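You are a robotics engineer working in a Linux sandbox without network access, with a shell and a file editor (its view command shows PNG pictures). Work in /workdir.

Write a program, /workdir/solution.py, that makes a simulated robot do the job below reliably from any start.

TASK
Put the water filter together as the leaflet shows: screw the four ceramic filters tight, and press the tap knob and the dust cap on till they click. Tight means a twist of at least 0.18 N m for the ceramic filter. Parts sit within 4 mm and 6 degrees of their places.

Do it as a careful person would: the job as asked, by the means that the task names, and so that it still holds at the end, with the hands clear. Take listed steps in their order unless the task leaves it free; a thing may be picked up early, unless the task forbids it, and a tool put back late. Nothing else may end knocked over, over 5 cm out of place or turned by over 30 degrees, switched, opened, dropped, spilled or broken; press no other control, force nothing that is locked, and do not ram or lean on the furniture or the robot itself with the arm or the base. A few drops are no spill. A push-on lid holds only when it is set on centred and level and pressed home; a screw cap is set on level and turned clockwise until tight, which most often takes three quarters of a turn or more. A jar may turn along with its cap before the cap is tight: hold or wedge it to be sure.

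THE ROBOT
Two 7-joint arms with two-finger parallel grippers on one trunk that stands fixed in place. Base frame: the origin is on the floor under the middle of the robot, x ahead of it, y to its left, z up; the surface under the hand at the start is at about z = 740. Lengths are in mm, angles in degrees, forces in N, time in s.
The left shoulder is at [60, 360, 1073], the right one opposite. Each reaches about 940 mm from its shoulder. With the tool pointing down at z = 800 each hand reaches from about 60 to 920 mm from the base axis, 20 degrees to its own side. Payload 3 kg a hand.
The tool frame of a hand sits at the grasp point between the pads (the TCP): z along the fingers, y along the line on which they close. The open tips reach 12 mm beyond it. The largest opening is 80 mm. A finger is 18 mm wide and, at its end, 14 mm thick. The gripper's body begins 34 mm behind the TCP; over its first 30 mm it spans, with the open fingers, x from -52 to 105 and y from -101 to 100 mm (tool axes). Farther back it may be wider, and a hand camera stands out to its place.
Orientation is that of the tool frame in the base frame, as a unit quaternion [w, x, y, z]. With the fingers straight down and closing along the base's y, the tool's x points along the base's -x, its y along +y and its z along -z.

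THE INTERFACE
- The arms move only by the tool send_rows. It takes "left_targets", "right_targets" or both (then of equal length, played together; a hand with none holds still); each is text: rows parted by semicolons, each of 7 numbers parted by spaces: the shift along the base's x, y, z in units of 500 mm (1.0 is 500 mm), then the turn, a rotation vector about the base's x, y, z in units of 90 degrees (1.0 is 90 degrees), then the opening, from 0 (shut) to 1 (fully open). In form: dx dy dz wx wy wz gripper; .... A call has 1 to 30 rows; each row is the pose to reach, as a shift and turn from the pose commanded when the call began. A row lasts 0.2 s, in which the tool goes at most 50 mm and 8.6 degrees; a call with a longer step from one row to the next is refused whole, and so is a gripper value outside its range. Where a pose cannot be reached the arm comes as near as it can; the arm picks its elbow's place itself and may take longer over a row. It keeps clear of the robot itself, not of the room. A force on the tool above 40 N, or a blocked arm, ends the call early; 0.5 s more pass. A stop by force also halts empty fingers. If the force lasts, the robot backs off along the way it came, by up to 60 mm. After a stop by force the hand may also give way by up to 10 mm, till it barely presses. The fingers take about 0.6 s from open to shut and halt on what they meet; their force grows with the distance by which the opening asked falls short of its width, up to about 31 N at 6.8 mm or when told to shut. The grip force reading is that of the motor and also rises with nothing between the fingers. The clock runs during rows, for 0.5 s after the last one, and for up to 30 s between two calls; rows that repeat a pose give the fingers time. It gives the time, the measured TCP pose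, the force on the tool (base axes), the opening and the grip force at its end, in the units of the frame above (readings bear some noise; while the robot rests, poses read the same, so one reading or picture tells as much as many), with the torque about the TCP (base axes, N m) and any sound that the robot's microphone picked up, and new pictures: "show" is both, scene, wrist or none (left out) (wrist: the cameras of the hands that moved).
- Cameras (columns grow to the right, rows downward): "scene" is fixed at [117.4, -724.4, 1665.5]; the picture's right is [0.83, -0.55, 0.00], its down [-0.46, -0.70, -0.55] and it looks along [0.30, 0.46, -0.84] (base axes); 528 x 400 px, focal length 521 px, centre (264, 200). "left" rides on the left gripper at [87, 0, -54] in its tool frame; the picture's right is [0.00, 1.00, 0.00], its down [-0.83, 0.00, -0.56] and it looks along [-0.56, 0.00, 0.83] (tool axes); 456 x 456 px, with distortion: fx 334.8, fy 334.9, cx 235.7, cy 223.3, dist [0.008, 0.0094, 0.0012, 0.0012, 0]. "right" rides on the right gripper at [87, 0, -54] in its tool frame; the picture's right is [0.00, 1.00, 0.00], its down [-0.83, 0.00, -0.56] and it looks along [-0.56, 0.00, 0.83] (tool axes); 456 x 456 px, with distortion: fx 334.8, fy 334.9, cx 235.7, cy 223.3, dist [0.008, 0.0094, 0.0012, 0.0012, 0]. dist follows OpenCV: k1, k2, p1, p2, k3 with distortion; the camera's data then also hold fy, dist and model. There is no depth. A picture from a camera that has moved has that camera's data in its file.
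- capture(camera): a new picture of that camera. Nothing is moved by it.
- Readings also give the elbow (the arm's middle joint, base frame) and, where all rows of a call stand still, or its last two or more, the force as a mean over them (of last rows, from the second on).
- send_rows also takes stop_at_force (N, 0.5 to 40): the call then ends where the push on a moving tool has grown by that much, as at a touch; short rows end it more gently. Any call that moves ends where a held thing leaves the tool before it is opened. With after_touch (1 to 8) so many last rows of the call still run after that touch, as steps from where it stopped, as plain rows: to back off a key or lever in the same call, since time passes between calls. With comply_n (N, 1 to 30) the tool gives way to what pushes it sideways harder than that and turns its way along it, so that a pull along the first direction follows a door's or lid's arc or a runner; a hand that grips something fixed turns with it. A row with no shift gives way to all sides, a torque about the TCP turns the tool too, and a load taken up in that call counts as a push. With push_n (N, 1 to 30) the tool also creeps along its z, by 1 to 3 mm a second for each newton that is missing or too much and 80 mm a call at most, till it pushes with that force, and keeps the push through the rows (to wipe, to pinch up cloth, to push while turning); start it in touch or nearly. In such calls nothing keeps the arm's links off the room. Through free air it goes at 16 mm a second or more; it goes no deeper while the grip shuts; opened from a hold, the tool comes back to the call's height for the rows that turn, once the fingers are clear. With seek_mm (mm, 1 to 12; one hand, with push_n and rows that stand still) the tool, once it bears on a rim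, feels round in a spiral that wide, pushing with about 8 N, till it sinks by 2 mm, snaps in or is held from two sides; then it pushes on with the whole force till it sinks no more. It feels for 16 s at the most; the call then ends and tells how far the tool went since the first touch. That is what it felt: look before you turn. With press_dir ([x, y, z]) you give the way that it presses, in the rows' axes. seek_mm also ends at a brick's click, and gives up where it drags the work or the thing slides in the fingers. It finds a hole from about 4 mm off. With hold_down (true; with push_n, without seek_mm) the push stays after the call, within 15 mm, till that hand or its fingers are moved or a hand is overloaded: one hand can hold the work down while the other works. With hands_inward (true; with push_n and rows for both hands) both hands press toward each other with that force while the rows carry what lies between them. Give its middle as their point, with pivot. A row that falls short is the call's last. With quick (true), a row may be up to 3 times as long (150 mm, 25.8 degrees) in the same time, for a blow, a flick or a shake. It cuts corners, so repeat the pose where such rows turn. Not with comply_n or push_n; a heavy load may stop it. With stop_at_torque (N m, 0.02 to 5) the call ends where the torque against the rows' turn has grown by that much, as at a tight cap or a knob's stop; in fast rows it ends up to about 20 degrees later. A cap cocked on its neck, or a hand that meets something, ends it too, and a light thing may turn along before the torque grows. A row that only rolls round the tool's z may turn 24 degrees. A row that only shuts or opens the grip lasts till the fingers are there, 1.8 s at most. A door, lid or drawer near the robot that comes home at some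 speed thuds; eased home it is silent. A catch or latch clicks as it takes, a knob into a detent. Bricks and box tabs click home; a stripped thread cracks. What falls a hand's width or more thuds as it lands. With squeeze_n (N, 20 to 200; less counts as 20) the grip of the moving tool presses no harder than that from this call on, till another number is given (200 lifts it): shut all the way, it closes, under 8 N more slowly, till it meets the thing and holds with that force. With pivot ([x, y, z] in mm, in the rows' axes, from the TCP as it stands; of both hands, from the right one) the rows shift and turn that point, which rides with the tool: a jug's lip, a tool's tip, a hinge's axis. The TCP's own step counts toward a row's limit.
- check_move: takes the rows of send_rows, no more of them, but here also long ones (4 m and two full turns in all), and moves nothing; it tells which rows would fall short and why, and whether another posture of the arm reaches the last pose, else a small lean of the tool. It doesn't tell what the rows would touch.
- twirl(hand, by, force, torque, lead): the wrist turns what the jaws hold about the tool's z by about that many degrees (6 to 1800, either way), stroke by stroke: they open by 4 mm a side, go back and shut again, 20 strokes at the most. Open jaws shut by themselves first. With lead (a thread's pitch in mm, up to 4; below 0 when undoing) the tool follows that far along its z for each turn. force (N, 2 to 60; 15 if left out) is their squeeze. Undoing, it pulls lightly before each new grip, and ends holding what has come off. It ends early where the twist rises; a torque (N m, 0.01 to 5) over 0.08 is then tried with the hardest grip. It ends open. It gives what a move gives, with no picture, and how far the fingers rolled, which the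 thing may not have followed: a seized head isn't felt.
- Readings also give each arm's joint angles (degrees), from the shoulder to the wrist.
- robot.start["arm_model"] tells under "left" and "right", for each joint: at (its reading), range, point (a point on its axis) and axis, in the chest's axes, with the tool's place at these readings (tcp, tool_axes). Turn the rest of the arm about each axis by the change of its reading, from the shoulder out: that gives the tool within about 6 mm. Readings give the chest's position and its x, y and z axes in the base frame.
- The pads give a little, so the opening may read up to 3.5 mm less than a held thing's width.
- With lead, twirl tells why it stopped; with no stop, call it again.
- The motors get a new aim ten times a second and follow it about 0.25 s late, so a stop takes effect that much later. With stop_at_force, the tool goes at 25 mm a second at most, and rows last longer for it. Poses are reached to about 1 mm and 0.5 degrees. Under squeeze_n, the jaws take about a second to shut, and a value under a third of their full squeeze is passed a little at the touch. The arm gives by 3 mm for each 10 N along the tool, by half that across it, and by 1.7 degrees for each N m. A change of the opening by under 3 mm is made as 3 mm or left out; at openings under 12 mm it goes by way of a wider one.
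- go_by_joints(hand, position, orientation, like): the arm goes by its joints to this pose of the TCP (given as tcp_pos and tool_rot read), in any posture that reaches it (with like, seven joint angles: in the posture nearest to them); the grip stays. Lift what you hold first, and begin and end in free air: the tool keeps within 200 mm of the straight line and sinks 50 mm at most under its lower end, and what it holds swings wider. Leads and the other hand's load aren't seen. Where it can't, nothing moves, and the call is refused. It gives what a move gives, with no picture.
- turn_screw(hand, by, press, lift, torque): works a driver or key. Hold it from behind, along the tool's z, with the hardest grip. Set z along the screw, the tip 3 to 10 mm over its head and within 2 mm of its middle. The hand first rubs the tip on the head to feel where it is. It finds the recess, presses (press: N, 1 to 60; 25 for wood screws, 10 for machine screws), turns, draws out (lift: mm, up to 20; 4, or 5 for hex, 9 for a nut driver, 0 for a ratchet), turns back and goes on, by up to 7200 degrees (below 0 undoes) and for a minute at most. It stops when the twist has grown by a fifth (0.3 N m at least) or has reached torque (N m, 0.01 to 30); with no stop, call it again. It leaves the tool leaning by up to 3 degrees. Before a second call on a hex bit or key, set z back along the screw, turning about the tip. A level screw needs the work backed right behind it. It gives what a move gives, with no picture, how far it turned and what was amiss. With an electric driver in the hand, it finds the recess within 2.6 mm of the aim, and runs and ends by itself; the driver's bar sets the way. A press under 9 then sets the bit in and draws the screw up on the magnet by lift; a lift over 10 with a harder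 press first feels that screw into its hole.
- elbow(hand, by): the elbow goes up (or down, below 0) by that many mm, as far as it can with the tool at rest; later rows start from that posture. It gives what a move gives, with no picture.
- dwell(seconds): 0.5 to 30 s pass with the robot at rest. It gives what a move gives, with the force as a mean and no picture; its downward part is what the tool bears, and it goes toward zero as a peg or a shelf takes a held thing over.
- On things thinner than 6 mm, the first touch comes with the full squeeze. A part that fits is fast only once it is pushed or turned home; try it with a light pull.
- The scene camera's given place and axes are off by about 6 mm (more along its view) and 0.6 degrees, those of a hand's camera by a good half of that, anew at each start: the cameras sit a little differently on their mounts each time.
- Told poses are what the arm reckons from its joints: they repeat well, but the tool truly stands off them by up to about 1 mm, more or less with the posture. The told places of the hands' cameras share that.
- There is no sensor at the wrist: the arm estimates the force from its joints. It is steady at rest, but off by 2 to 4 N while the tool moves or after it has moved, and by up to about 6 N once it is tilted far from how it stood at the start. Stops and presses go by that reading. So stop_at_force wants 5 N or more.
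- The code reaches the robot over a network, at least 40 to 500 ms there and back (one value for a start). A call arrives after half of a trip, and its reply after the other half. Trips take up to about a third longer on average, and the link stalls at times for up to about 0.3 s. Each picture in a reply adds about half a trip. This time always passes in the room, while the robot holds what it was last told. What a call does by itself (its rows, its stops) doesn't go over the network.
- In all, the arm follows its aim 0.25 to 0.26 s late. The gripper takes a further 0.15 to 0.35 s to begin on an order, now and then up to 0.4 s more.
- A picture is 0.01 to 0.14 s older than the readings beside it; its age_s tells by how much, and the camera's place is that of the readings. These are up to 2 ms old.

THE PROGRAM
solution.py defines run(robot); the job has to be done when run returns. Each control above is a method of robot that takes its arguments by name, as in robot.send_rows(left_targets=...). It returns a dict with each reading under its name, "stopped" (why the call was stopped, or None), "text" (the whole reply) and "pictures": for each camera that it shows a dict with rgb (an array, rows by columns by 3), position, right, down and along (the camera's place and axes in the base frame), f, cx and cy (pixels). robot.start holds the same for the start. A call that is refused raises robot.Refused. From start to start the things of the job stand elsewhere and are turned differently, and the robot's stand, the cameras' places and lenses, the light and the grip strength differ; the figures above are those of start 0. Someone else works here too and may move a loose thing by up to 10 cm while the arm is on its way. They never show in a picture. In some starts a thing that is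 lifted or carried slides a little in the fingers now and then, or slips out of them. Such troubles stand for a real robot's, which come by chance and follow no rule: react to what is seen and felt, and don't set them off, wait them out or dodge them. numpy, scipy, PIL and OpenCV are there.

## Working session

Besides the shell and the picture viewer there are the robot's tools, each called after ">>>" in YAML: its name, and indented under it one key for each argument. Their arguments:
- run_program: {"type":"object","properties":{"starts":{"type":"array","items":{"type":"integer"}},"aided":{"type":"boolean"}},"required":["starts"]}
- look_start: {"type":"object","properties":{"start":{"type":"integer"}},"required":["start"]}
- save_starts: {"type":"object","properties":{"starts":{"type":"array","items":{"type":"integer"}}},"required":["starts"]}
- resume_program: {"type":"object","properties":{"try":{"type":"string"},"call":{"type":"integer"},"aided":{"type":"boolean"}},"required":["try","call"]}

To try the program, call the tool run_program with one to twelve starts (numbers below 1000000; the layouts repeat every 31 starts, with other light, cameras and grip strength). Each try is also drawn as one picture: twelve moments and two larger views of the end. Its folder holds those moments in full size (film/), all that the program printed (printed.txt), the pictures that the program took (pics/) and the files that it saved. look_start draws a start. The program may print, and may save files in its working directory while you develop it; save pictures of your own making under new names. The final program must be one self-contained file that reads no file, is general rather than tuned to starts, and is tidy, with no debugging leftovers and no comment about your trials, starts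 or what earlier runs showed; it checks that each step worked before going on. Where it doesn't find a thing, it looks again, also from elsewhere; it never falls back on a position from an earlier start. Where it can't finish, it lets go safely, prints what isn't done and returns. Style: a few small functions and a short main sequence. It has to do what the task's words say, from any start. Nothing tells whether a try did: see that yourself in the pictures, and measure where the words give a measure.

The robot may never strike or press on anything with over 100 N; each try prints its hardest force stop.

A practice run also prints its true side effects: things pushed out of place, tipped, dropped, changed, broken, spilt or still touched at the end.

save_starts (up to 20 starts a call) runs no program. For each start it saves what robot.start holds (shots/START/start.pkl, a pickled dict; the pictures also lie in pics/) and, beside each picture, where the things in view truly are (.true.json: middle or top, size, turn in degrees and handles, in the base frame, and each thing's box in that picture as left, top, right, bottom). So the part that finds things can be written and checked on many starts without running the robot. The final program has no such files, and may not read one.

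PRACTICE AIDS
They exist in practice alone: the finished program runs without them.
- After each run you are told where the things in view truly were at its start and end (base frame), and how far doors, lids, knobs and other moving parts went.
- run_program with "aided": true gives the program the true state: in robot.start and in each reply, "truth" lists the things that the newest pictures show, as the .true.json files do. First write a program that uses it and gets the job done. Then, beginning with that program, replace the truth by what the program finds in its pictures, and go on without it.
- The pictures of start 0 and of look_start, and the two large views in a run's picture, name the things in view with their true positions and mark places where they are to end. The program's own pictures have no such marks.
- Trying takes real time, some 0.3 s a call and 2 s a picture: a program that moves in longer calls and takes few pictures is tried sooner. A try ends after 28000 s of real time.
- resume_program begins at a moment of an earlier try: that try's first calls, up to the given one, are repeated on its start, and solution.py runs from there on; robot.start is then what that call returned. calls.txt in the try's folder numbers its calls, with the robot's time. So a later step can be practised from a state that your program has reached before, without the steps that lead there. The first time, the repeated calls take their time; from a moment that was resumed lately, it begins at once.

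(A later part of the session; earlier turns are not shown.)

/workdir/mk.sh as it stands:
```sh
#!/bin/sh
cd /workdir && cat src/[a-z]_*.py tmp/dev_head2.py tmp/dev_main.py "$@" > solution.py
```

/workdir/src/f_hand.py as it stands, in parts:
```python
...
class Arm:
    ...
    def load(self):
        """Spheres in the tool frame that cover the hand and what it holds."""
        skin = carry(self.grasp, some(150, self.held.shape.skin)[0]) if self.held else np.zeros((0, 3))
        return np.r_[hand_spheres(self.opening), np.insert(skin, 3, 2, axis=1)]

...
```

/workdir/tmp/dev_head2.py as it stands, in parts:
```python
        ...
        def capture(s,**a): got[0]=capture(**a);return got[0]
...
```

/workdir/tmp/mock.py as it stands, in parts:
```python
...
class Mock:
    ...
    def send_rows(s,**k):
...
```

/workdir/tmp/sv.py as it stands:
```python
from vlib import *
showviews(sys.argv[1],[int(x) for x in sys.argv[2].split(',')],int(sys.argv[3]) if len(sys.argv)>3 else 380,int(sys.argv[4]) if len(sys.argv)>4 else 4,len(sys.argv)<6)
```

```bash
cd /workdir && cut -c1-230 runs/019_start32/log.txt | sed 's/stopped in row/sr/; s/(right hand): the torque grew by the amount asked; the commanded pose is now.*\[\]/TQ/; s/(.* hand): the force on the tool changed.*comma/F/' | grep -v "roll -2" | head -210
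```

```text
   0 [('tank', 542, 70, 818), ('knob', 444, 71, 829), ('beige', 542, 38, 838), ('black', 542, 102, 838), ('plate', 542, 70, 902), ('washer', 572, 100, 896), ('washer', 512, 100, 896), ('washer', 512, 40, 896), ('washer', 572, 40, 
   0 leaflet [[[683.0, 15.0, 741.0], [690.0, -445.0, 741.0]]]
   0 == ('filter', 'plate', (30, 30, 19)) call 372
   2 plan filter [ 347. -273.  768.] 6.7 5.07 right 64.0 [  16.   -0.  -13.  156.   28.   48. -130.]
v0   4 look filter 0.71 0.71 [ 0.3 -0.2 -1.3 -0.  -0.   0. ]
v1   4 look filter 0.65 0.59 [-0.   0.2 -0.2  0.   0.   0. ]
   4 gripped 36.0 37.4 [-0.2  0.   0.3]
v2   5 grasp filter 0.76 [ 0.1  0.1  0.1 -0.  -0.   0. ] opening 36.0
   5      truth-est [ 1.  -0.2  1.4] tilt 90 90
   5 put 1.84 False [ 520. -230.  749.] [ -2.  29.  -2. 124.  60.  77.  25.]
v3   7 grasp filter 0.59 [-0.3  0.1 -0.1  0.  -0.2  0. ] opening 36.0
   7      truth-est [0.  0.2 2.1] tilt 0 0
   7 down [ 0.3 -0.1 -1.8 -0.1 -0.1 -0.3]
   8 plan filter [ 520. -230.  789.] 1.88 0.95 right 0.0 [ 13.   3.   3. 141.  -0.  36.   1.]
v4   8 look filter 0.66 0.66 [-0.4 -0.1 -0.5  0.  -0.  -0. ]
v5   9 look filter 0.66 0.67 [-0.1  0.2 -0.9  0.   0.  -0. ]
   9 gripped 25.1 25.6 [-0.1  0.  -0.5]
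v6   9 grasp filter 0.61 [ 0.2  0.   0.9 -0.1  0.1  0. ] opening 25.1
   9      truth-est [ 0.5 -0.4  1.9] tilt 0 0
   9 put 0.79 True [572. 100. 900.] [39. 26.  3. 84. -1. 71. -2.]
v7  11 grasp filter 0.72 [ 0.1 -0.1  0.   0.1  0.  -0. ] opening 25.1
  11      truth-est [0.9 0.2 1.8] tilt 0 0
  11 base plate 0.62 [-1.   0.4 -0.4 -0.   0.   0. ]
v8  11 grasp filter 0.77 [ 0.2  0.1 -0.  -0.1  0.1  0. ] opening 25.1
  11      truth-est [ 0.4 -0.2  2. ] tilt 0 0
  11 base plate 0.64 [-0.1  0.3  0.  -0.   0.  -0.2]
  11   call 411 send_rows {'stop_at_force': 10} | sr 11 (right hand): the force on the tool changed by as much as was asked; the comm [] [-1.2, -1.8, -0.7] [571.2 100.9 980.9]
  11 down [-0.5  0.4  5.5 -0.1  0.1  0.4] -0.7
  11      roll -149 [('c', 572, 101, 947, -125, 0), ('p', 542, 71, 902, 179, 0), ('s', 526, 73, 819, -91, 0)] tool 14 -0.06 [-1, 0, -1]
  11      roll 231 [('c', 572, 101, 946, 3, 0), ('p', 542, 71, 902, 179, 0), ('s', 526, 73, 819, -91, 0)] tool 142 -0.02 [2, -3, 12]
  11 stroke 219.2 [572.5 101.  982.2] 25.4 [47. 29. -6. 91.  3. 60. 78.]
  11      roll 227 [('c', 572, 101, 944, 134, 0), ('p', 542, 71, 902, 179, 0), ('s', 526, 73, 819, -91, 0)] tool 143 0.05 [6, -1, 14]
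  11 stroke 433.4 [573.  100.  978.1] 25.1 [45. 29. -4. 91.  2. 59. 77.]
  11      roll 227 [('c', 571, 102, 943, -92, 0), ('p', 541, 72, 902, 180, 0), ('s', 525, 73, 819, -91, 0)] tool 144 0.07 [6, -1, 14]
  11 stroke 648.4 [572.4 100.4 976.6] 25.1 [44. 29. -2. 91.  1. 59. 78.]
  11      roll 227 [('c', 570, 103, 942, 43, 0), ('p', 540, 72, 902, -179, 0), ('s', 524, 73, 819, -90, 0)] tool 144 0.02 [5, -4, 15]
  11 stroke 862.9 [571.2 101.5 975.7] 25.1 [43. 29. -2. 92.  0. 59. 78.]
  11   call 454 send_rows {'push_n': 14, 'stop_at_torque': 0.26} | sr 22 TQ [0.9, 3.5, 1.5] [570.6 104.3 974.9]
  12      roll 227 [('c', 569, 104, 941, -131, 0), ('p', 542, 71, 903, -175, 0), ('s', 524, 72, 819, -90, 0)] tool -165 -0.05 [1, 4, 2]
  12 stroke 1029.7 [570.6 104.3 974.9] 25.1 [36. 30.  7. 91. -4. 58. 29.]
  12   call 457 send_rows {'push_n': 14, 'stop_at_torque': 0.35} | sr 6 TQ [-0.8, -1.2, 0.7] [572.9 102.9 974.6]
  12      roll 28 [('c', 571, 102, 941, -136, 0), ('p', 541, 72, 902, 180, 0), ('s', 524, 72, 819, -90, 0)] tool -171 0.08 [-1, -1, 1]
  12 stroke 1035.9 [572.9 102.9 974.6] 25.1 [37. 30.  6. 91. -4. 58. 36.]
  12      roll 6 [('c', 572, 104, 941, -139, 0), ('p', 541, 74, 902, 179, 0), ('s', 524, 73, 819, -90, 0)] tool -176 0.58 [0, -5, 16]
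v9v10  12 truth [('lter tank', 524, 73, 819, -90, 0), ('ter plate', 541, 74, 902, 179, 0), (' tap knob', 443, 74, 831, -140, 0), ('ic filter', 572, 104, 941, -139, 0)]
  12 == ('filter', 'plate', (-30, 30, 19)) call 467
  15 plan filter [563. -43. 768.] 5.36 3.84 right 64.0 [ 13.  31.   9. 110.  30.  50. -99.]
v11  16 look filter 0.76 0.76 [-1.  -0.4 -1.3 -0.  -0.  -0.1]
v12  17 look filter 0.71 0.65 [ 0.   0.4 -0.4  0.   0.  -0.1]
  17 gripped 36.0 37.4 [-0.4 -0.  -0.2]
v13  17 grasp filter 0.66 [ 0.1 -0.1  0.1 -0.   0.1 -0. ] opening 36.0
  17      truth-est [-0.  -0.2  1.1] tilt 90 89
  17 put 1.58 False [ 520. -230.  749.] [ -8.  29.   5. 124.  58.  74.  26.]
v14  18 grasp filter 0.5 [-2.1 -0.3  0.7  0.1 -0.5  0.2] opening 36.0
  18      truth-est [ 0.3 -0.3  1.1] tilt 1 1
  18 down [-0.2  0.4 -1.2  0.1  0.2 -0.2]
  18 plan filter [ 520. -230.  789.] 1.7 0.95 right 0.0 [ 13.   3.   3. 141.  -0.  36.   1.]
v15  19 look filter 0.63 0.63 [-0.  -0.8 -0.6  0.  -0.  -0. ]
v16  19 look filter 0.67 0.66 [ 0.1  0.1 -0.9  0.   0.  -0. ]
  19 gripped 25.1 25.6 [-0.2  0.  -0. ]
v17  19 grasp filter 0.63 [ 0.2  0.4  0.2 -0.2  0.1 -0. ] opening 25.1
  19      truth-est [ 0.9 -0.3  1.7] tilt 0 0
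  19 put 0.57 True [512. 101. 900.] [ 34.  18.  13.  97.  -4.  66. -11.]
v18  20 grasp filter 0.66 [ 0.   0.1  0.1 -0.1  0.   0. ] opening 25.1
  20      truth-est [0.9 0.5 1.7] tilt 0 0
  20 base plate 0.65 [-0.9  3.4  0.1 -0.  -0.  -0.5]
v19  20 grasp filter 0.77 [ 0.1  0.1  0.  -0.2  0.   0. ] opening 25.1
  20      truth-est [0.3 0.5 1.1] tilt 1 1
  20 base plate 0.66 [ 0.   0.1  0.   0.  -0.   0. ]
  20   call 506 send_rows {'stop_at_force': 10} | sr 11 (right hand): the force on the tool changed by as much as was asked; the comm [] [-0.9, -1.8, 0.4] [510.7 105.  980.9]
  20 down [-0.2  0.3  5.6  0.1  0.  -0.2] 0.4
  20      roll -142 [('c', 512, 105, 947, -106, 0), ('p', 541, 74, 902, 179, 0), ('s', 524, 73, 819, -90, 0)] tool 21 0.1 [-1, -1, 0]
  20      roll 234 [('c', 512, 105, 946, 21, 0), ('p', 541, 74, 902, 179, 0), ('s', 524, 73, 819, -91, 0)] tool 147 0.1 [-4, -2, 14]
  20 stroke 223.5 [512.  105.3 982.8] 25.1 [ 44.  22.   2. 101.  -2.  57.  80.]
  20   call 522 send_rows {'push_n': 14, 'stop_at_torque': 0.26} | sr 8 TQ [1.2, -2.3, -0.6] [509.4 106.8 979.3]
  20      roll 230 [('c', 511, 105, 945, -43, 0), ('p', 541, 74, 902, 179, 0), ('s', 524, 73, 819, -91, 0)] tool -48 0.17 [1, -2, -1]
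  20 stroke 285.0 [509.4 106.8 979.3] 25.1 [ 22.  24.  27. 102. -13.  56. -78.]
  20      roll 28 [('c', 511, 105, 945, -71, 0), ('p', 541, 74, 902, 179, 0), ('s', 524, 73, 819, -91, 0)] tool -76 0.27 [-3, -1, 13]
  20 stroke 312.0 [510.5 107.2 979.1] 25.1 [ 26.  24.  22. 102. -11.  56. -51.]
  20      roll 141 [('c', 511, 105, 944, 149, 0), ('p', 541, 75, 903, 179, 0), ('s', 524, 73, 819, -91, 0)] tool 143 0.0 [1, -4, 14]
  20 stroke 446.6 [512.4 104.9 978.2] 25.1 [ 44.  23.   2. 102.  -1.  56.  84.]
  21      roll 229 [('c', 510, 106, 943, -82, 0), ('p', 540, 75, 903, 178, 0), ('s', 524, 74, 819, -91, 0)] tool 148 -0.02 [5, -7, 15]
  21 stroke 665.6 [511.3 105.6 977.4] 25.1 [ 43.  23.   4. 102.  -2.  56.  80.]
  21      roll 229 [('c', 510, 106, 942, 47, 0), ('p', 539, 75, 903, 179, 0), ('s', 523, 74, 819, -91, 0)] tool 148 -0.02 [3, -6, 14]
  21 stroke 884.8 [510.7 105.6 975.4] 25.1 [ 42.  23.   4. 102.  -2.  56.  80.]
  21   call 555 send_rows {'push_n': 14, 'stop_at_torque': 0.26} | sr 20 TQ [-1.4, -2.6, 0.8] [510.5 105.5 975. ]
  21      roll 230 [('c', 510, 104, 941, -111, 0), ('p', 541, 75, 903, -177, 0), ('s', 523, 74, 819, -91, 0)] tool -144 -0.06 [-1, -3, 1]
  21 stroke 1039.3 [510.5 105.5 975. ] 25.1 [ 34.  23.  14. 102.  -7.  55.  15.]
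  21   call 558 send_rows {'push_n': 14, 'stop_at_torque': 0.35} | sr 7 TQ [0.3, -1.6, -0.1] [511.1 107.  974.6]
  21      roll 28 [('c', 511, 106, 941, -117, 0), ('p', 539, 75, 902, 177, 0), ('s', 523, 74, 819, -91, 0)] tool -152 0.17 [0, -2, 0]
  21 stroke 1046.3 [511.1 107.  974.6] 25.1 [ 35.  23.  13. 102.  -6.  55.  22.]
  21      roll 6 [('c', 512, 107, 941, -122, 0), ('p', 539, 74, 902, 175, 0), ('s', 523, 75, 819, -91, 0)] tool -157 0.55 [0, -4, 18]
v20v21  21 truth [('lter tank', 523, 75, 819, -91, 0), ('ter plate', 539, 74, 902, 175, 0), (' tap knob', 443, 76, 831, -140, 0), ('ic filter', 512, 107, 941, -122, 0), ('ic filter', 572, 101, 941, -143, 0)]
  21 == ('filter', 'plate', (-30, -30, 19)) call 568
  25 plan filter [405. -53. 768.] 13.54 8.8 right 72.0 [  34.   14.   16.  135.  -34.   46. -185.]
v22  26 look filter 0.78 0.78 [-1.4  1.9 -1.   0.  -0.   0.3]
v23  26 look filter 0.74 0.69 [-0.  -0.3 -0.5 -0.   0.  -0. ]
  26 gripped 36.0 37.4 [ 0.2 -0.   0.2]
v24  27 grasp filter 0.6 [-0.3 -0.1 -0.6  0.1 -0.2  0.2] opening 36.0
  27      truth-est [ 0.2 -0.3  0.8] tilt 90 90
  27 put 5.58 False [ 520. -230.  749.] [-11.  34.   6. 121.  59.  82.  24.]
v25  28 grasp filter 0.6 [ 0.  -0.  -0.1  0.  -0.2  0.1] opening 36.0
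  28      truth-est [1.1 0.3 0.9] tilt 0 0
  28 down [-0.5 -0.6 -1.  -0.1  0.4 -0. ]
  29 plan filter [ 520. -230.  789.] 1.66 0.99 right 0.0 [ 13.   3.   3. 141.  -0.  36.   1.]
v26  29 look filter 0.63 0.63 [-0.4 -0.3 -0.6 -0.  -0.  -0. ]
v27  29 look filter 0.65 0.61 [ 0.2  0.1 -0.8 -0.  -0.   0. ]
  29 gripped 25.4 25.6 [-0.4 -0.  -1. ]
v28  29 grasp filter 0.6 [ 0.4  0.4  1.1 -0.2  0.2 -0. ] opening 25.4
  29      truth-est [0.6 0.4 1.4] tilt 1 0
  30 put 0.4 True [510.  45. 900.] [ 31.  10.  12. 107.  -3.  63.  -0.]
v29  30 grasp filter 0.73 [ 0.1  0.1  0.  -0.2  0.   0. ] opening 25.4
  30      truth-est [0.9 0.6 1. ] tilt 0 0
  31 base plate 0.57 [-1.8 -0.6 -0.6 -0.  -0.  -0.4]
v30  31 grasp filter 0.77 [ 0.1  0.1 -0.  -0.1  0.1 -0. ] opening 25.4
  31      truth-est [0.9 0.5 1.1] tilt 0 0
  31 base plate 0.5 [-0.2 -0.   1.  -0.  -0.  -2.1]
  31   call 610 send_rows {'stop_at_force': 10} | sr 11 (right hand): the force on the tool changed by as much as was asked; the comm [] [-1.6, -2.0, -0.7] [506.7  45.6 981.2]
  31 down [ 0.7  0.3  5.6  0.2 -0.2 -0.1] -0.7
  32      roll -154 [('c', 508, 46, 947, -120, 0), ('p', 540, 73, 902, 175, 0), ('s', 523, 75, 819, -91, 0)] tool 16 -0.01 [2, -3, -2]
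  32      roll 236 [('c', 508, 46, 946, 4, 0), ('p', 540, 74, 902, 175, 0), ('s', 523, 75, 819, -91, 0)] tool 139 0.04 [1, -3, 13]
  32 stroke 230.5 [508.6  45.7 982.7] 25.4 [ 38.  15.   4. 112.  -2.  53.  84.]
  32      roll 234 [('c', 507, 46, 944, 130, 0), ('p', 539, 73, 902, 175, 0), ('s', 523, 74, 819, -92, 0)] tool 140 0.1 [5, -5, 12]
  32 stroke 458.3 [508.3  44.9 978.3] 25.1 [ 38.  15.   5. 113.  -3.  52.  84.]
  32      roll 234 [('c', 506, 47, 943, -103, 0), ('p', 539, 73, 902, 173, 0), ('s', 523, 74, 819, -92, 0)] tool 140 0.12 [4, -5, 15]
  32 stroke 686.1 [506.9  45.8 977.2] 25.1 [ 37.  15.   6. 113.  -3.  52.  84.]
  32      roll 234 [('c', 506, 47, 942, 19, 0), ('p', 539, 73, 902, 173, 0), ('s', 523, 74, 819, -92, 0)] tool 140 0.04 [4, -2, 12]
  32 stroke 914.2 [506.   46.6 975.8] 25.1 [ 37.  15.   6. 113.  -3.  52.  84.]
  32   call 653 send_rows {'push_n': 14, 'stop_at_torque': 0.26} | sr 17 TQ [1.4, -1.7, 0.2] [507.6  47.3 975.2]
  32      roll 233 [('c', 507, 45, 941, -122, 0), ('p', 538, 74, 903, 177, 0), ('s', 523, 74, 819, -92, 0)] tool -133 -0.04 [1, -2, 0]
  32 stroke 1056.9 [507.6  47.3 975.2] 25.1 [ 27.  16.  16. 113.  -6.  51.  -1.]
  32   call 656 send_rows {'push_n': 14, 'stop_at_torque': 0.35} | sr 3 TQ [-1.5, -2.8, 2.2] [508.   47.3 975.1]
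  32      roll 28 [('c', 507, 45, 941, -125, 0), ('p', 538, 74, 902, 177, 0), ('s', 523, 74, 819, -92, 0)] tool -135 0.1 [-2, -3, 2]
  32 stroke 1059.2 [508.   47.3 975.1] 25.1 [ 27.  16.  16. 113.  -6.  51.   2.]
  32      roll 6 [('c', 507, 47, 941, -129, 0), ('p', 539, 74, 902, 176, 0), ('s', 523, 74, 819, -92, 0)] tool -140 0.49 [-3, -3, 17]
v31v32  32 truth [('lter tank', 523, 74, 819, -92, 0), ('ter plate', 539, 75, 902, 176, 0), (' tap knob', 442, 77, 831, -141, 0), ('ic filter', 511, 107, 941, -121, 0), ('ic filter', 507, 47, 941, -130, 0), ('ic filter', 571, 102,
  32 == ('filter', 'plate', (30, -30, 19)) call 666
  34 plan filter [472. -95. 768.] 16.8 2.26 right 72.0 [ 28.  19.  11. 127. -23.  49. -31.]
v33  35 look filter 0.8 0.8 [-2.   1.1 -1.6 -0.   0.  -0.4]
v34  35 look filter 0.77 0.72 [ 0.2 -0.  -0.2 -0.   0.   0.2]
  35 gripped 36.0 37.4 [ 0.5  0.  -0.4]
v35  35 grasp filter 0.8 [ 0.1 -0.3 -0.2  0.1  0.1 -0.2] opening 36.0
  35      truth-est [0.3 0.1 0.5] tilt 90 90
  35 put 14.4 False [ 500. -265.  768.] [ 16.  21.   2. 131. -19.  43. -26.]
v36  36 grasp filter 0.73 [ 0.1  0.  -0.1  0.   0.1 -0.1] opening 36.0
  36      truth-est [0.1 0.3 0.8] tilt 90 90
  36   call 680 send_rows {'stop_at_force': 8} | sr 14 (right hand): the force on the tool changed by as much as was asked; the comm [] [-0.8, 0.0, -1.8] [ 518.1 -231.5  766. ]
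  36 down [-0.8 -0.4 -1.2 -0.1 -0.   0.4]
  37 plan filter [ 520. -230.  768.] 6.62 3.8 right 64.0 [  21.   20.    6.  125.  -31.   56. -187.]
v37  38 look filter 0.73 0.73 [-0.3  0.9 -1.1  0.  -0.   0.6]
v38  38 look filter 0.67 0.59 [-0.2 -0.5 -0.4 -0.   0.  -0.1]
  38 gripped 36.0 37.4 [-0.1 -0.  -0.4]
v39  39 grasp filter 0.52 [ 0.2 -0.1  0.4 -0.   0.1 -0. ] opening 36.0
  39      truth-est [0.5 0.3 1.4] tilt 90 90
  39 put 1.93 False [ 520. -230.  749.] [ -8.  29.   5. 124.  58.  74.  26.]
v40  40 grasp filter 0.51 [-0.1  0.1  0.  -0.  -0.1 -0. ] opening 36.0
  40      truth-est [ 0.3 -0.3  1.7] tilt 0 0
  40 down [ 0.3 -0.3 -1.4  0.  -0.2 -0. ]
  41 plan filter [ 520. -230.  789.] 1.63 0.94 right 0.0 [ 13.   3.   3. 141.  -0.  36.   1.]
v41  41 look filter 0.63 0.63 [-0.2 -0.7 -0.6 -0.  -0.   0. ]
v42  41 look filter 0.66 0.64 [ 0.1  0.1 -0.7  0.   0.  -0. ]
  41 gripped 25.4 25.6 [ 0.2  0.  -0.2]
v43  42 grasp filter 0.53 [ 0.2  0.4  0.4 -0.2  0.1  0. ] opening 25.4
  42      truth-est [ 0.7 -0.2  1.7] tilt 1 0
  42 put 0.51 True [566.  42. 901.] [36. 17.  3. 96. -1. 66. -2.]
v44  43 grasp filter 0.71 [ 0.2  0.4  0.1 -0.4  0.1  0. ] opening 25.4
  43      truth-est [1.3 0.6 1.6] tilt 1 0
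  43 base plate 0.57 [-0.1  0.3 -0.2 -0.  -0.  -0.5]
v45  43 grasp filter 0.73 [ 0.2  0.  -0.  -0.1  0.1 -0. ] opening 25.4
  43      truth-est [1.1 0.3 1.6] tilt 0 0
  43 base plate 0.6 [ 0.1  0.1 -0.2 -0.  -0.   0. ]
  43   call 723 send_rows {'stop_at_force': 10} | sr 11 (right hand): the force on the tool changed by as much as was asked; the comm [] [0.9, 0.4, -2.8] [566.4  42.2 980.4]
  43 down [ 0.2  0.2  5.1  0.1 -0.1 -0. ] -2.8
  43      roll -149 [('c', 567, 42, 947, -121, 0), ('p', 539, 75, 902, 176, 0), ('s', 523, 74, 819, -92, 0)] tool 10 0.03 [-1, -1, 0]
  43      roll 235 [('c', 567, 42, 946, 5, 0), ('p', 539, 75, 902, 176, 0), ('s', 523, 74, 819, -92, 0)] tool 136 0.03 [0, -4, 12]
  43 stroke 226.2 [567.3  42.4 982.3] 25.1 [ 44.  22.  -6. 102.   2.  57.  82.]
  43      roll 230 [('c', 567, 42, 944, 134, 0), ('p', 539, 74, 902, 176, 0), ('s', 523, 74, 819, -92, 0)] tool 137 0.12 [1, -4, 15]
  43 stroke 447.1 [567.3  41.8 977.8] 25.4 [ 42.  22.  -3. 102.   1.  56.  81.]
  43      roll 230 [('c', 566, 42, 943, -98, 0), ('p', 538, 74, 902, 176, 0), ('s', 523, 75, 819, -92, 0)] tool 138 0.13 [4, -8, 14]
  43 stroke 667.8 [567.7  41.1 976.3] 25.1 [ 40.  22.  -2. 102.  -0.  56.  80.]
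  43      roll 230 [('c', 566, 42, 942, 36, 0), ('p', 538, 74, 902, 176, 0), ('s', 522, 75, 819, -92, 0)] tool 139 0.04 [6, -8, 13]
  43 stroke 887.4 [568.   40.3 975.1] 25.1 [ 39.  22.  -1. 102.  -1.  55.  80.]
  43   call 766 send_rows {'push_n': 14, 'stop_at_torque': 0.26} | sr 16 TQ [2.0, -0.4, 0.2] [568.1  44.2 974.8]
  43      roll 230 [('c', 565, 40, 941, -62, 0), ('p', 538, 72, 903, 175, 0), ('s', 522, 74, 819, -93, 0)] tool -125 0.07 [2, 0, 0]
  43 stroke 1016.2 [568.1  44.2 974.8] 25.4 [ 26.  23.  14. 103.  -7.  54. -12.]
  43      roll 28 [('c', 565, 41, 941, -90, 0), ('p', 538, 73, 902, 175, 0), ('s', 522, 74, 819, -93, 0)] tool -153 0.05 [2, -7, 12]
  43 stroke 1043.0 [569.6  43.2 974.5] 25.4 [ 30.  23.   9. 102.  -6.  55.  15.]
  43   call 772 send_rows {'push_n': 14, 'stop_at_torque': 0.26} | sr 6 TQ [6.1, 2.3, -0.2] [571.9  41.8 974.9]
  43      roll 75 [('c', 567, 43, 942, -127, 0), ('p', 538, 73, 903, -180, 0), ('s', 521, 75, 819, -94, 0)] tool 169 -0.12 [6, 2, 0]
  43 stroke 1079.6 [571.9  41.8 974.9] 25.4 [ 35.  23.   4. 102.  -3.  55.  52.]
  43   call 780 send_rows {'push_n': 14, 'stop_at_torque': 0.35} | sr 3 TQ [0.6, -1.0, 1.1] [565.   42.7 978.1]
  43      roll 28 [('c', 569, 43, 941, -129, 0), ('p', 540, 74, 902, 179, 0), ('s', 521, 75, 819, -94, 0)] tool 8 0.04 [1, -1, 1]
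  43 stroke 1082.0 [565.   42.7 978.1] 25.1 [   8.   26.   34.  102.  -16.   57. -140.]
  43      roll 6 [('c', 570, 43, 941, -130, 0), ('p', 540, 74, 902, 179, 0), ('s', 522, 75, 819, -94, 0)] tool 3 0.29 [-2, -3, 17]
v46v47  44 truth [('lter tank', 522, 75, 819, -94, 0), ('ter plate', 540, 74, 902, 179, 0), (' tap knob', 441, 80, 831, -143, 0), ('ic filter', 511, 105, 941, -118, 0), ('ic filter', 510, 45, 941, -127, 0), ('ic filter', 570, 43, 
  44 == ('clear', 'plate', (0, 0, 11)) call 790
  46 plan clear [606. 466. 798.] 1.36 0.71 left 0.0 [  2.  13.  -5. 126.   2.  42.   1.]
v48  48 look clear 0.61 0.61 [-0.4  0.2 -0.2  0.   0.  -0.1]
v49  49 look clear 0.62 0.62 [-0.1 -0.   0.2 -0.  -0.  -0.2]
  49 gripped 3.1 3.1 [0.3 0.  0.3]
v50  49 grasp clear 0.42 [ 0.9 -0.7  0.6  0.4  0.  -0.2] opening 3.1
  49      truth-est [-0.5  0.5  0.2] tilt 1 1
  49 put 0.39 True [538.  74. 892.] [ 34.   2.   5. 113.  -1.  65.  10.]
v51  50 grasp clear 0.54 [-1.4 -0.3 -1.7  0.1 -0.6  0.2] opening 3.1
  50      truth-est [-0.6  0.7 -2.1] tilt 2 0
  51 base plate 0.31 [ 2.1 -0.4  0.6  0.  -0.  -0. ]
v52  52 grasp clear 0.57 [ 0.   0.1 -0.  -0.  -0.  -0. ] opening 3.1
  52      truth-est [-0.4  1.  -1.9] tilt 2 0
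  52 base plate 0.3 [-0.1 -0.   0.6  0.  -0.   0. ]
  52 down [ 0.6  0.4  2.3  0.4  0.4 -0.3] 6.2
```

View /workdir/runs/019_start32/film.png

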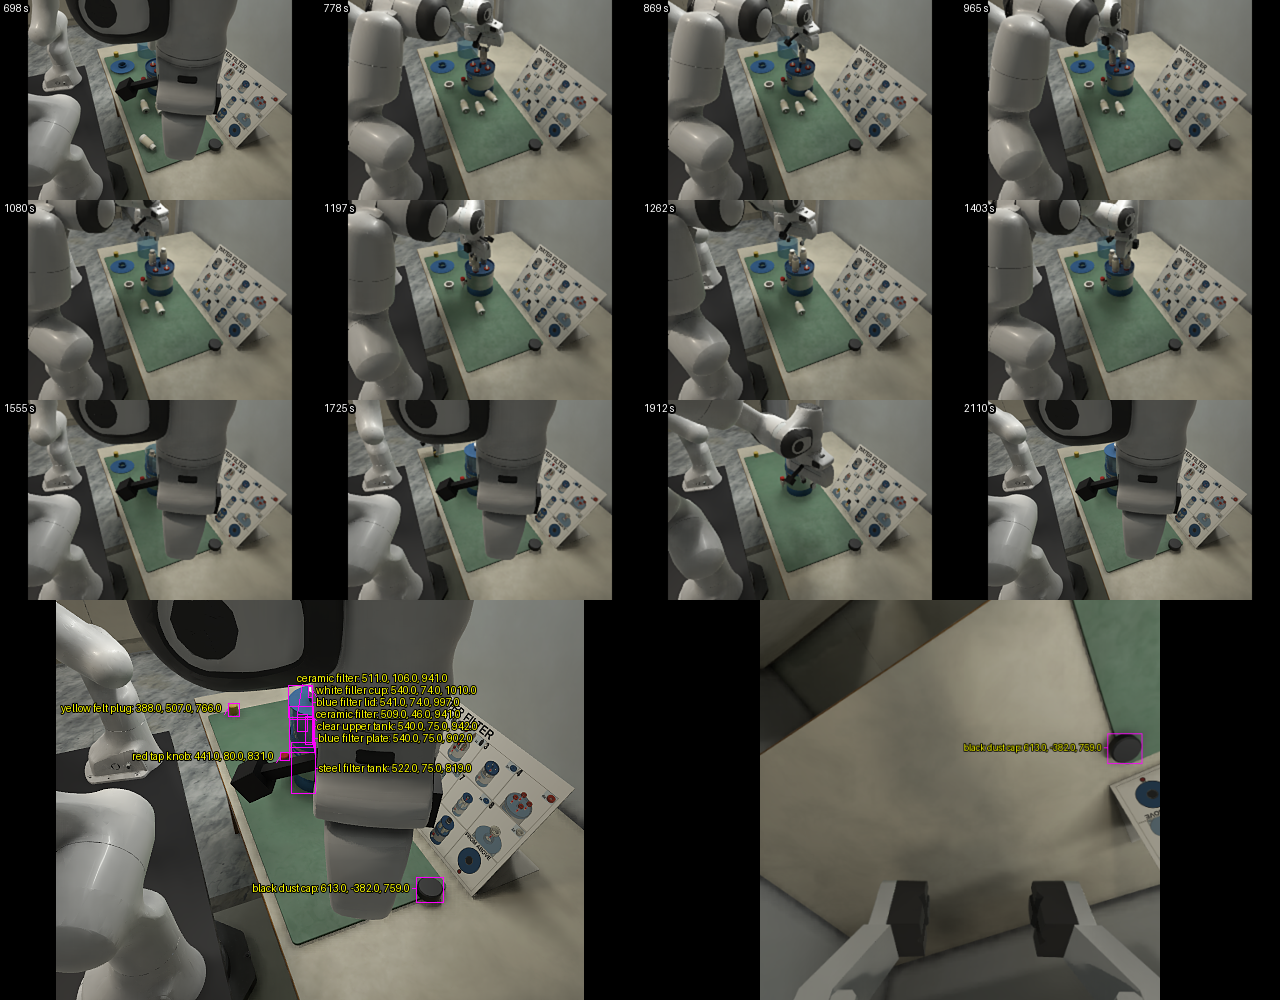

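```bash
cd /workdir && cut -c1-330 runs/019_start32/log.txt | sed 's/stopped in row/sr/; s/(.* hand): the force on the tool changed.*comm/F/' | sed -n '/base plate 0.3 /,$p' | head -60
```

```text
  52 base plate 0.3 [-0.1 -0.   0.6  0.  -0.   0. ]
  52 down [ 0.6  0.4  2.3  0.4  0.4 -0.3] 6.2
v53v54  54 inspect clear 0.54 [-0.1  0.5 -0.   0.  -0.  -0. ]
v55v56  54 truth [('lter tank', 522, 75, 819, -94, 0), ('ter plate', 540, 75, 902, 178, 0), ('pper tank', 540, 75, 942, -86, 0), (' tap knob', 441, 80, 831, -143, 0), ('ic filter', 511, 106, 941, -118, 0), ('ic filter', 509, 46, 941, -127, 0), ('ic filter', 569, 44, 941, -130, 0), ('ic filter', 571, 104, 941, -139, 0)]
  54 == ('lid', 'clear', (0, 0, 91)) call 819
  55 plan lid [393. 359. 762.] 4.23 4.0 left 12.0 [  6.  -2.  -6. 157.  -2.  38.  -4.]
v57v58  55 base clear 0.67 [ 0.3  0.5 -0.2 -0.   0.  -0. ]
v59  56 look lid 0.76 0.76 [-0.4  1.1  0.1 -0.  -0.   0. ]
v60  58 look lid 0.59 0.5 [ 0.   0.1  0.4  0.  -0.   0. ]
  58 gripped 53.3 54 [-0.3  0.   0.3]
v61  58 grasp lid 0.5 [-0.2  0.   0.6  0.  -0.   0. ] opening 53.3
  58      truth-est [-0.7  0.8  0.3] tilt 0 0
  58 put 0.48 True [541.  74. 984.] [ 24.  10.   8. 106.  -3.  76.  -8.]
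v62  61 grasp lid 0.48 [-0.1 -0.  -0.  -0.1 -0.1 -0. ] opening 53.3
  61      truth-est [-0.8  0.1 -0.3] tilt 0 0
v63  61 grasp lid 0.52 [-0. -0.  0. -0.  0. -0.] opening 53.3
  61      truth-est [-0.4  0.8 -0.3] tilt 0 0
  61 down [ 0.7 -0.2 -0.2  0.1 -0.   0.3] 2.2
v64v65  63 inspect lid 0.7 [ 0.5 -0.3  0.1 -0.   0.   0. ]
v66v67  63 truth [('lter tank', 522, 75, 819, -94, 0), ('ter plate', 540, 75, 902, 178, 0), ('pper tank', 540, 75, 942, -86, 0), ('ilter lid', 541, 74, 997, -124, 0), (' tap knob', 441, 80, 831, -143, 0), ('ic filter', 511, 106, 941, -118, 0), ('ic filter', 509, 46, 941, -127, 0), ('ic filter', 569, 44, 941, -130, 0), ('ic filte
  63 == ('cup', 'lid', (0, 0, 13)) call 851
  64 plan cup [378. 142. 763.] 2.43 2.15 left 0.0 [ 33.  -2.   1. 159.   0.  23. -20.]
v68  65 look cup 0.87 0.87 [-0.4  0.9  0.1  0.   0.   0. ]
v69  65 look cup 0.72 0.61 [-0.2  0.3  0.9 -0.  -0.  -0. ]
  65 gripped 53.3 54 [-0.4 -0.  -0.5]
v70  66 grasp cup 0.46 [-0.1  0.2  0.7 -0.1 -0.1 -0. ] opening 53.3
  66      truth-est [-0.9 -0.2 -0.2] tilt 0 0
  66 put 0.29 True [541.  74. 997.] [ 28.   2.   2. 116.   0.  62. -28.]
v71  68 grasp cup 0.59 [-0.1 -0.2  0.1 -0.1 -0.1  0. ] opening 53.3
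  68      truth-est [-0.5 -0.1 -0. ] tilt 0 0
  68 base lid 0.68 [ 0.6 -0.3 -0.   0.  -0.  -0. ]
v72  68 grasp cup 0.63 [-0.1  0.   0.  -0.  -0.1  0. ] opening 53.3
  68      truth-est [-1.1  0.3  0.1] tilt 0 0
  68 base lid 0.77 [ 0.2 -0.1 -0.2 -0.  -0.   0. ]
  68 down [-0.   0.1  0.5 -0.1 -0.2  0.1] 5.0
v73v74  68 inspect cup 0.8 [-0.8 -0.8  0.  -0.   0.  -0. ]
v75v76  68 truth [('lter tank', 522, 75, 819, -94, 0), ('ter plate', 540, 75, 902, 178, 0), ('pper tank', 540, 75, 942, -86, 0), ('ilter lid', 541, 74, 997, -124, 0), ('iller cup', 540, 74, 1010, 143, 0), (' tap knob', 441, 80, 831, -143, 0), ('ic filter', 511, 106, 941, -118, 0), ('ic filter', 509, 46, 941, -127, 0), ('ic filte
  68 == ('plug', 'cup', (0, 0, 4)) call 878
  70 plan plug [386. 508. 767.] 3.17 2.89 left 12.0 [ -6.  -1. -17. 152.  -5.  41. -10.]
v77  71 look plug 0.82 0.82 [ 0.3  0.8 -0.1 -0.  -0.  -0. ]
v78  71 look plug 0.79 0.72 [ 0.1  0.  -0.4  0.  -0.  -0. ]
  71   call 885 send_rows {} | sr 2 (left hand): the held thing left the tool; the commanded pose is now the measu [] [-1.2, 0.7, 0.4] [388.6 509.8 784.9]
  71 TROUBLE the fingers did not get hold of the plug
v79v80v81  73 == ('plug', 'cup', (0, 0, 4)) call 894
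  76 plan plug [386. 510. 767.] 3.82 2.87 left 12.0 [  2.  -1. -26. 152.  -2.  41.  -3.]
v82  76 look plug 0.77 0.77 [-0.   0.1 -0.2  0.  -0.   0. ]
v83  77 look plug 0.74 0.69 [ 0.   0.1 -0.1 -0.  -0.   0. ]
  77 TROUBLE the fingers did not get hold of the plug
v84v85v86  79 == ('plug', 'cup', (0, 0, 4)) call 912
  81 plan plug [386. 510. 766.] 3.82 2.92 left 12.0 [ -6.  -1. -17. 152.  -5.  41. -10.]
v87  82 look plug 0.8 0.8 [-0.4 -0.1 -0.   0.  -0.   0. ]
v88  83 look plug 0.74 0.69 [ 0.1  0.2 -0.1 -0.  -0.  -0. ]
  83   call 919 send_rows {} | sr 3 (left hand): the held thing left the tool; the commanded pose is now the measu [] [-0.4, -0.8, -0.7] [387.4 510.5 785.2]
  83 TROUBLE the fingers did not get hold of the plug
v89v90v91v92v93v94v95v96v97v98v99v100v101  95 == ('plug', 'cup', (0, 0, 4)) call 952
  98 plan plug [384. 509. 767.] 3.76 3.1 left 12.0 [  4.  -0. -29. 151.  -1.  42.  10.]
v102  99 look plug 0.75 0.75 [ 1.1 -0.7 -0.9 -1.8 -2.   0. ]
v103  99 look plug 0.72 0.67 [ 0.1  0.2 -0.4  0.  -0.   0. ]
  99 TROUBLE the fingers did not get hold of the plug
v104v105v106v107v108v109v110v111v112v113v114v115v116 112 == ('plug', 'cup', (0, 0, 4)) call 995
```

```bash
cd /workdir && python3 - <<'E'
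import pickle
d=pickle.load(open('runs/019_start32/v078.pkl','rb'))
for t in d['truth']: print(t)
d=pickle.load(open('runs/019_start32/v076.pkl','rb'))
for t in d['truth']: print(t['name'],t['size'])
E
python3 tmp/sv.py 019_start32 77,78,72,74 456 4
```

```text
{'name': 'steel filter tank', 'centre': [522.0, 75.0, 819.0], 'size': [152.0, 187.0, 140.0], 'yaw': -94.0, 'tilt': 0, 'foot_top_z': [749.0, 889.0]}
{'name': 'blue filter plate', 'centre': [540.0, 75.0, 902.0], 'size': [159.0, 159.0, 41.0], 'yaw': 178.0, 'tilt': 0, 'foot_top_z': [882.0, 923.0]}
{'name': 'red rubber washer', 'centre': [508.0, 46.0, 897.0], 'size': [30.0, 29.0, 8.0], 'yaw': -104.0, 'tilt': 0, 'foot_top_z': [893.0, 901.0]}
{'name': 'red rubber washer', 'centre': [511.0, 106.0, 897.0], 'size': [30.0, 29.0, 8.0], 'yaw': -39.0, 'tilt': 0, 'foot_top_z': [893.0, 901.0]}
{'name': 'clear upper tank', 'centre': [540.0, 75.0, 942.0], 'size': [150.0, 150.0, 98.0], 'yaw': -86.0, 'tilt': 0, 'foot_top_z': [893.0, 991.0]}
{'name': 'blue filter lid', 'centre': [541.0, 74.0, 997.0], 'size': [156.0, 156.0, 27.0], 'yaw': -124.0, 'tilt': 0, 'foot_top_z': [984.0, 1011.0]}
{'name': 'yellow felt plug', 'centre': [385.0, 510.0, 766.0], 'size': [33.0, 33.0, 35.0], 'yaw': 158.0, 'tilt': 0, 'foot_top_z': [749.0, 784.0]}
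{'name': 'red tap knob', 'centre': [441.0, 80.0, 831.0], 'size': [26.0, 26.0, 34.0], 'yaw': -143.0, 'tilt': 0, 'foot_top_z': [814.0, 848.0]}
{'name': 'ceramic filter', 'centre': [511.0, 106.0, 941.0], 'size': [38.0, 37.0, 80.0], 'yaw': -118.0, 'tilt': 0, 'foot_top_z': [901.0, 981.0]}
{'name': 'ceramic filter', 'centre': [509.0, 46.0, 941.0], 'size': [38.0, 37.0, 80.0], 'yaw': -127.0, 'tilt': 0, 'foot_top_z': [901.0, 981.0]}
{'name': 'ceramic filter', 'centre': [569.0, 44.0, 941.0], 'size': [38.0, 37.0, 80.0], 'yaw': -130.0, 'tilt': 0, 'foot_top_z': [901.0, 981.0]}
{'name': 'ceramic filter', 'centre': [571.0, 104.0, 941.0], 'size': [38.0, 37.0, 80.0], 'yaw': -139.0, 'tilt': 0, 'foot_top_z': [901.0, 981.0]}
{'name': 'black dust cap', 'centre': [613.0, -382.0, 759.0], 'size': [54.0, 54.0, 20.0], 'yaw': 19.0, 'tilt': 0, 'foot_top_z': [749.0, 769.0]}
steel filter tank [152.0, 187.0, 140.0]
blue filter plate [159.0, 159.0, 41.0]
red rubber washer [30.0, 29.0, 8.0]
red rubber washer [30.0, 29.0, 8.0]
clear upper tank [150.0, 150.0, 98.0]
blue filter lid [156.0, 156.0, 27.0]
white filler cup [54.0, 54.0, 27.0]
yellow felt plug [33.0, 33.0, 35.0]
red tap knob [26.0, 26.0, 34.0]
ceramic filter [38.0, 37.0, 80.0]
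ceramic filter [38.0, 37.0, 80.0]
ceramic filter [38.0, 37.0, 80.0]
ceramic filter [38.0, 37.0, 80.0]
black dust cap [54.0, 54.0, 20.0]
green painted board [920.0, 360.0, 9.0]
```

View /workdir/tmp/a.png

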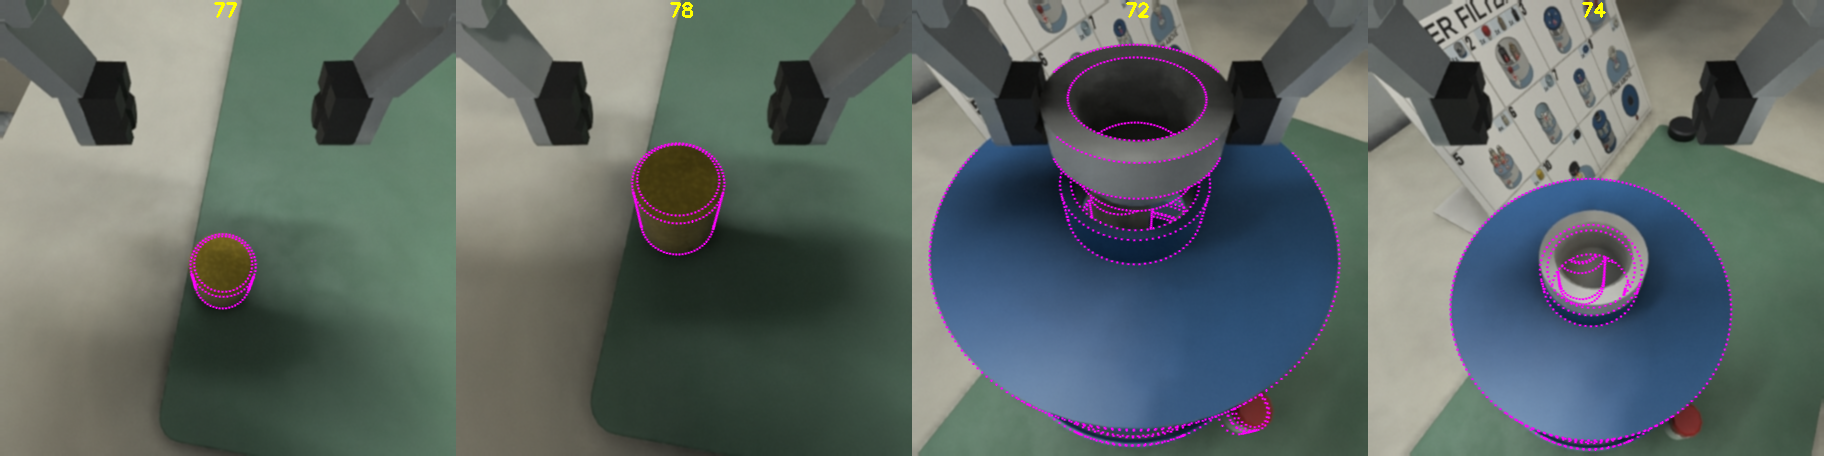

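```bash
cd /workdir && cat > tmp/exp4.py <<'E'
def run(robot):
    def g(o,**k):
        r=robot.send_rows(left_targets=";".join(["0 0 0 0 0 0 %.4f"%(o/80)]*4),**k)
        print(o,k,r['left_opening'],r['left_grip_force'],r['stopped'],r['left_tcp_pos'])
    for o in (40,34,31,28,25,22,19,16,0,40): g(o)
    g(0,squeeze_n=20);g(40,squeeze_n=200);g(26);g(26)
    r=robot.capture(camera='left')
    for t in r['truth']:
        if 'plug' in t['name']: print(t)
E
./mk.sh tmp/exp4.py; grep -n "" runs/019_start32/calls.txt | sed -n '878,887p'
```

```text
878:878 1642.0 s capture
879:879 1645.7 s send_rows
880:880 1649.1 s go_by_joints
881:881 1649.4 s capture
882:882 1652.8 s send_rows
883:883 1653.1 s capture
884:884 1655.9 s send_rows
885:885 1657.5 s send_rows
886:886 1659.6 s send_rows
887:887 1661.4 s send_rows
```

>>> resume_program:
  try: "019_start32"
  call: 884
  aided: true

```text
start 32: the program ran to its end; ended at 1689 s after 15 calls; force stops 3, the hardest at 40 N; side effects: wf pad is still touched; picture: runs/020_start32/film.png
truly, at the start (base frame, mm): steel filter tank middle [522.0, 70.0, 819.0], turned -90.0 degrees; black cartridge middle [331.0, -198.0, 789.0], turned -69.0 degrees; beige cartridge middle [309.0, 2.0, 789.0], turned -162.0 degrees; blue filter plate middle [649.0, 257.0, 769.0], turned 177.0 degrees; red rubber washer middle [331.0, -112.0, 753.0], turned -102.0 degrees; red rubber washer middle [437.0, -469.0, 744.0], turned -19.0 degrees; red rubber washer middle [518.0, -386.0, 753.0], turned -112.0 degrees; red rubber washer middle [339.0, -353.0, 753.0], turned 66.0 degrees; clear upper tank middle [605.0, 466.0, 798.0], turned -52.0 degrees; blue filter lid middle [392.0, 360.0, 762.0], turned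 -90.0 degrees; white filler cup middle [378.0, 143.0, 762.0], turned 147.0 degrees; yellow felt plug middle [386.0, 509.0, 766.0], turned 158.0 degrees; red tap knob middle [387.0, -206.0, 762.0], turned -13.0 degrees; ceramic filter middle [562.0, -42.0, 767.0], turned 11.0 degrees; ceramic filter middle [404.0, -52.0, 768.0], turned 174.0 degrees; ceramic filter middle [471.0, -94.0, 768.0], turned 176.0 degrees
truly, at the end (base frame, mm): clear upper tank middle [536.0, 77.0, 798.0], turned -85.0 degrees; blue filter lid middle [545.0, 68.0, 858.0], turned -122.0 degrees; yellow felt plug middle [386.0, 510.0, 767.0], turned 156.0 degrees; ceramic filter middle [435.0, -118.0, 768.0], turned -23.0 degrees; black dust cap middle [613.0, -383.0, 759.0], turned 19.0 degrees
40 {} 40.3 0.1 None [386.9, 509.7, 784.4]
34 {} 34.4 0.1 None [386.9, 509.7, 784.4]
31 {} 29.4 0.9 None [386.9, 509.7, 784.6]
28 {} 28.5 0.0 stopped in row 4 (left hand): the held thing left the tool; the commanded pose is now the measured one [387.2, 509.8, 785.4]
25 {} 20.1 13.9 stopped in row 4 (left hand): the held thing left the tool; the commanded pose is now the measured one [387.3, 509.8, 785.5]
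22 {} 22.9 4.3 stopped in row 4 (left hand): the held thing left the tool; the commanded pose is now the measured one [387.3, 509.7, 785.5]
19 {} 20.8 9.5 None [387.3, 509.7, 785.5]
16 {} 19.5 13.2 None [387.3, 509.7, 785.5]
0 {} 16.7 30.1 None [387.3, 509.7, 785.5]
40 {} 39.7 0.0 None [387.3, 509.7, 785.5]
0 {'squeeze_n': 20} 18.6 15.8 None [387.6, 509.9, 786.1]
40 {'squeeze_n': 200} 39.7 0.0 None [387.6, 509.9, 785.0]
26 {} 26.7 2.7 None [387.7, 509.9, 785.2]
26 {} 26.7 2.1 None [387.7, 509.9, 785.2]
{'name': 'yellow felt plug', 'centre': [386.0, 510.0, 767.0], 'size': [33.0, 33.0, 35.0], 'yaw': 156.0, 'tilt': 0, 'foot_top_z': [749.0, 784.0]}
```

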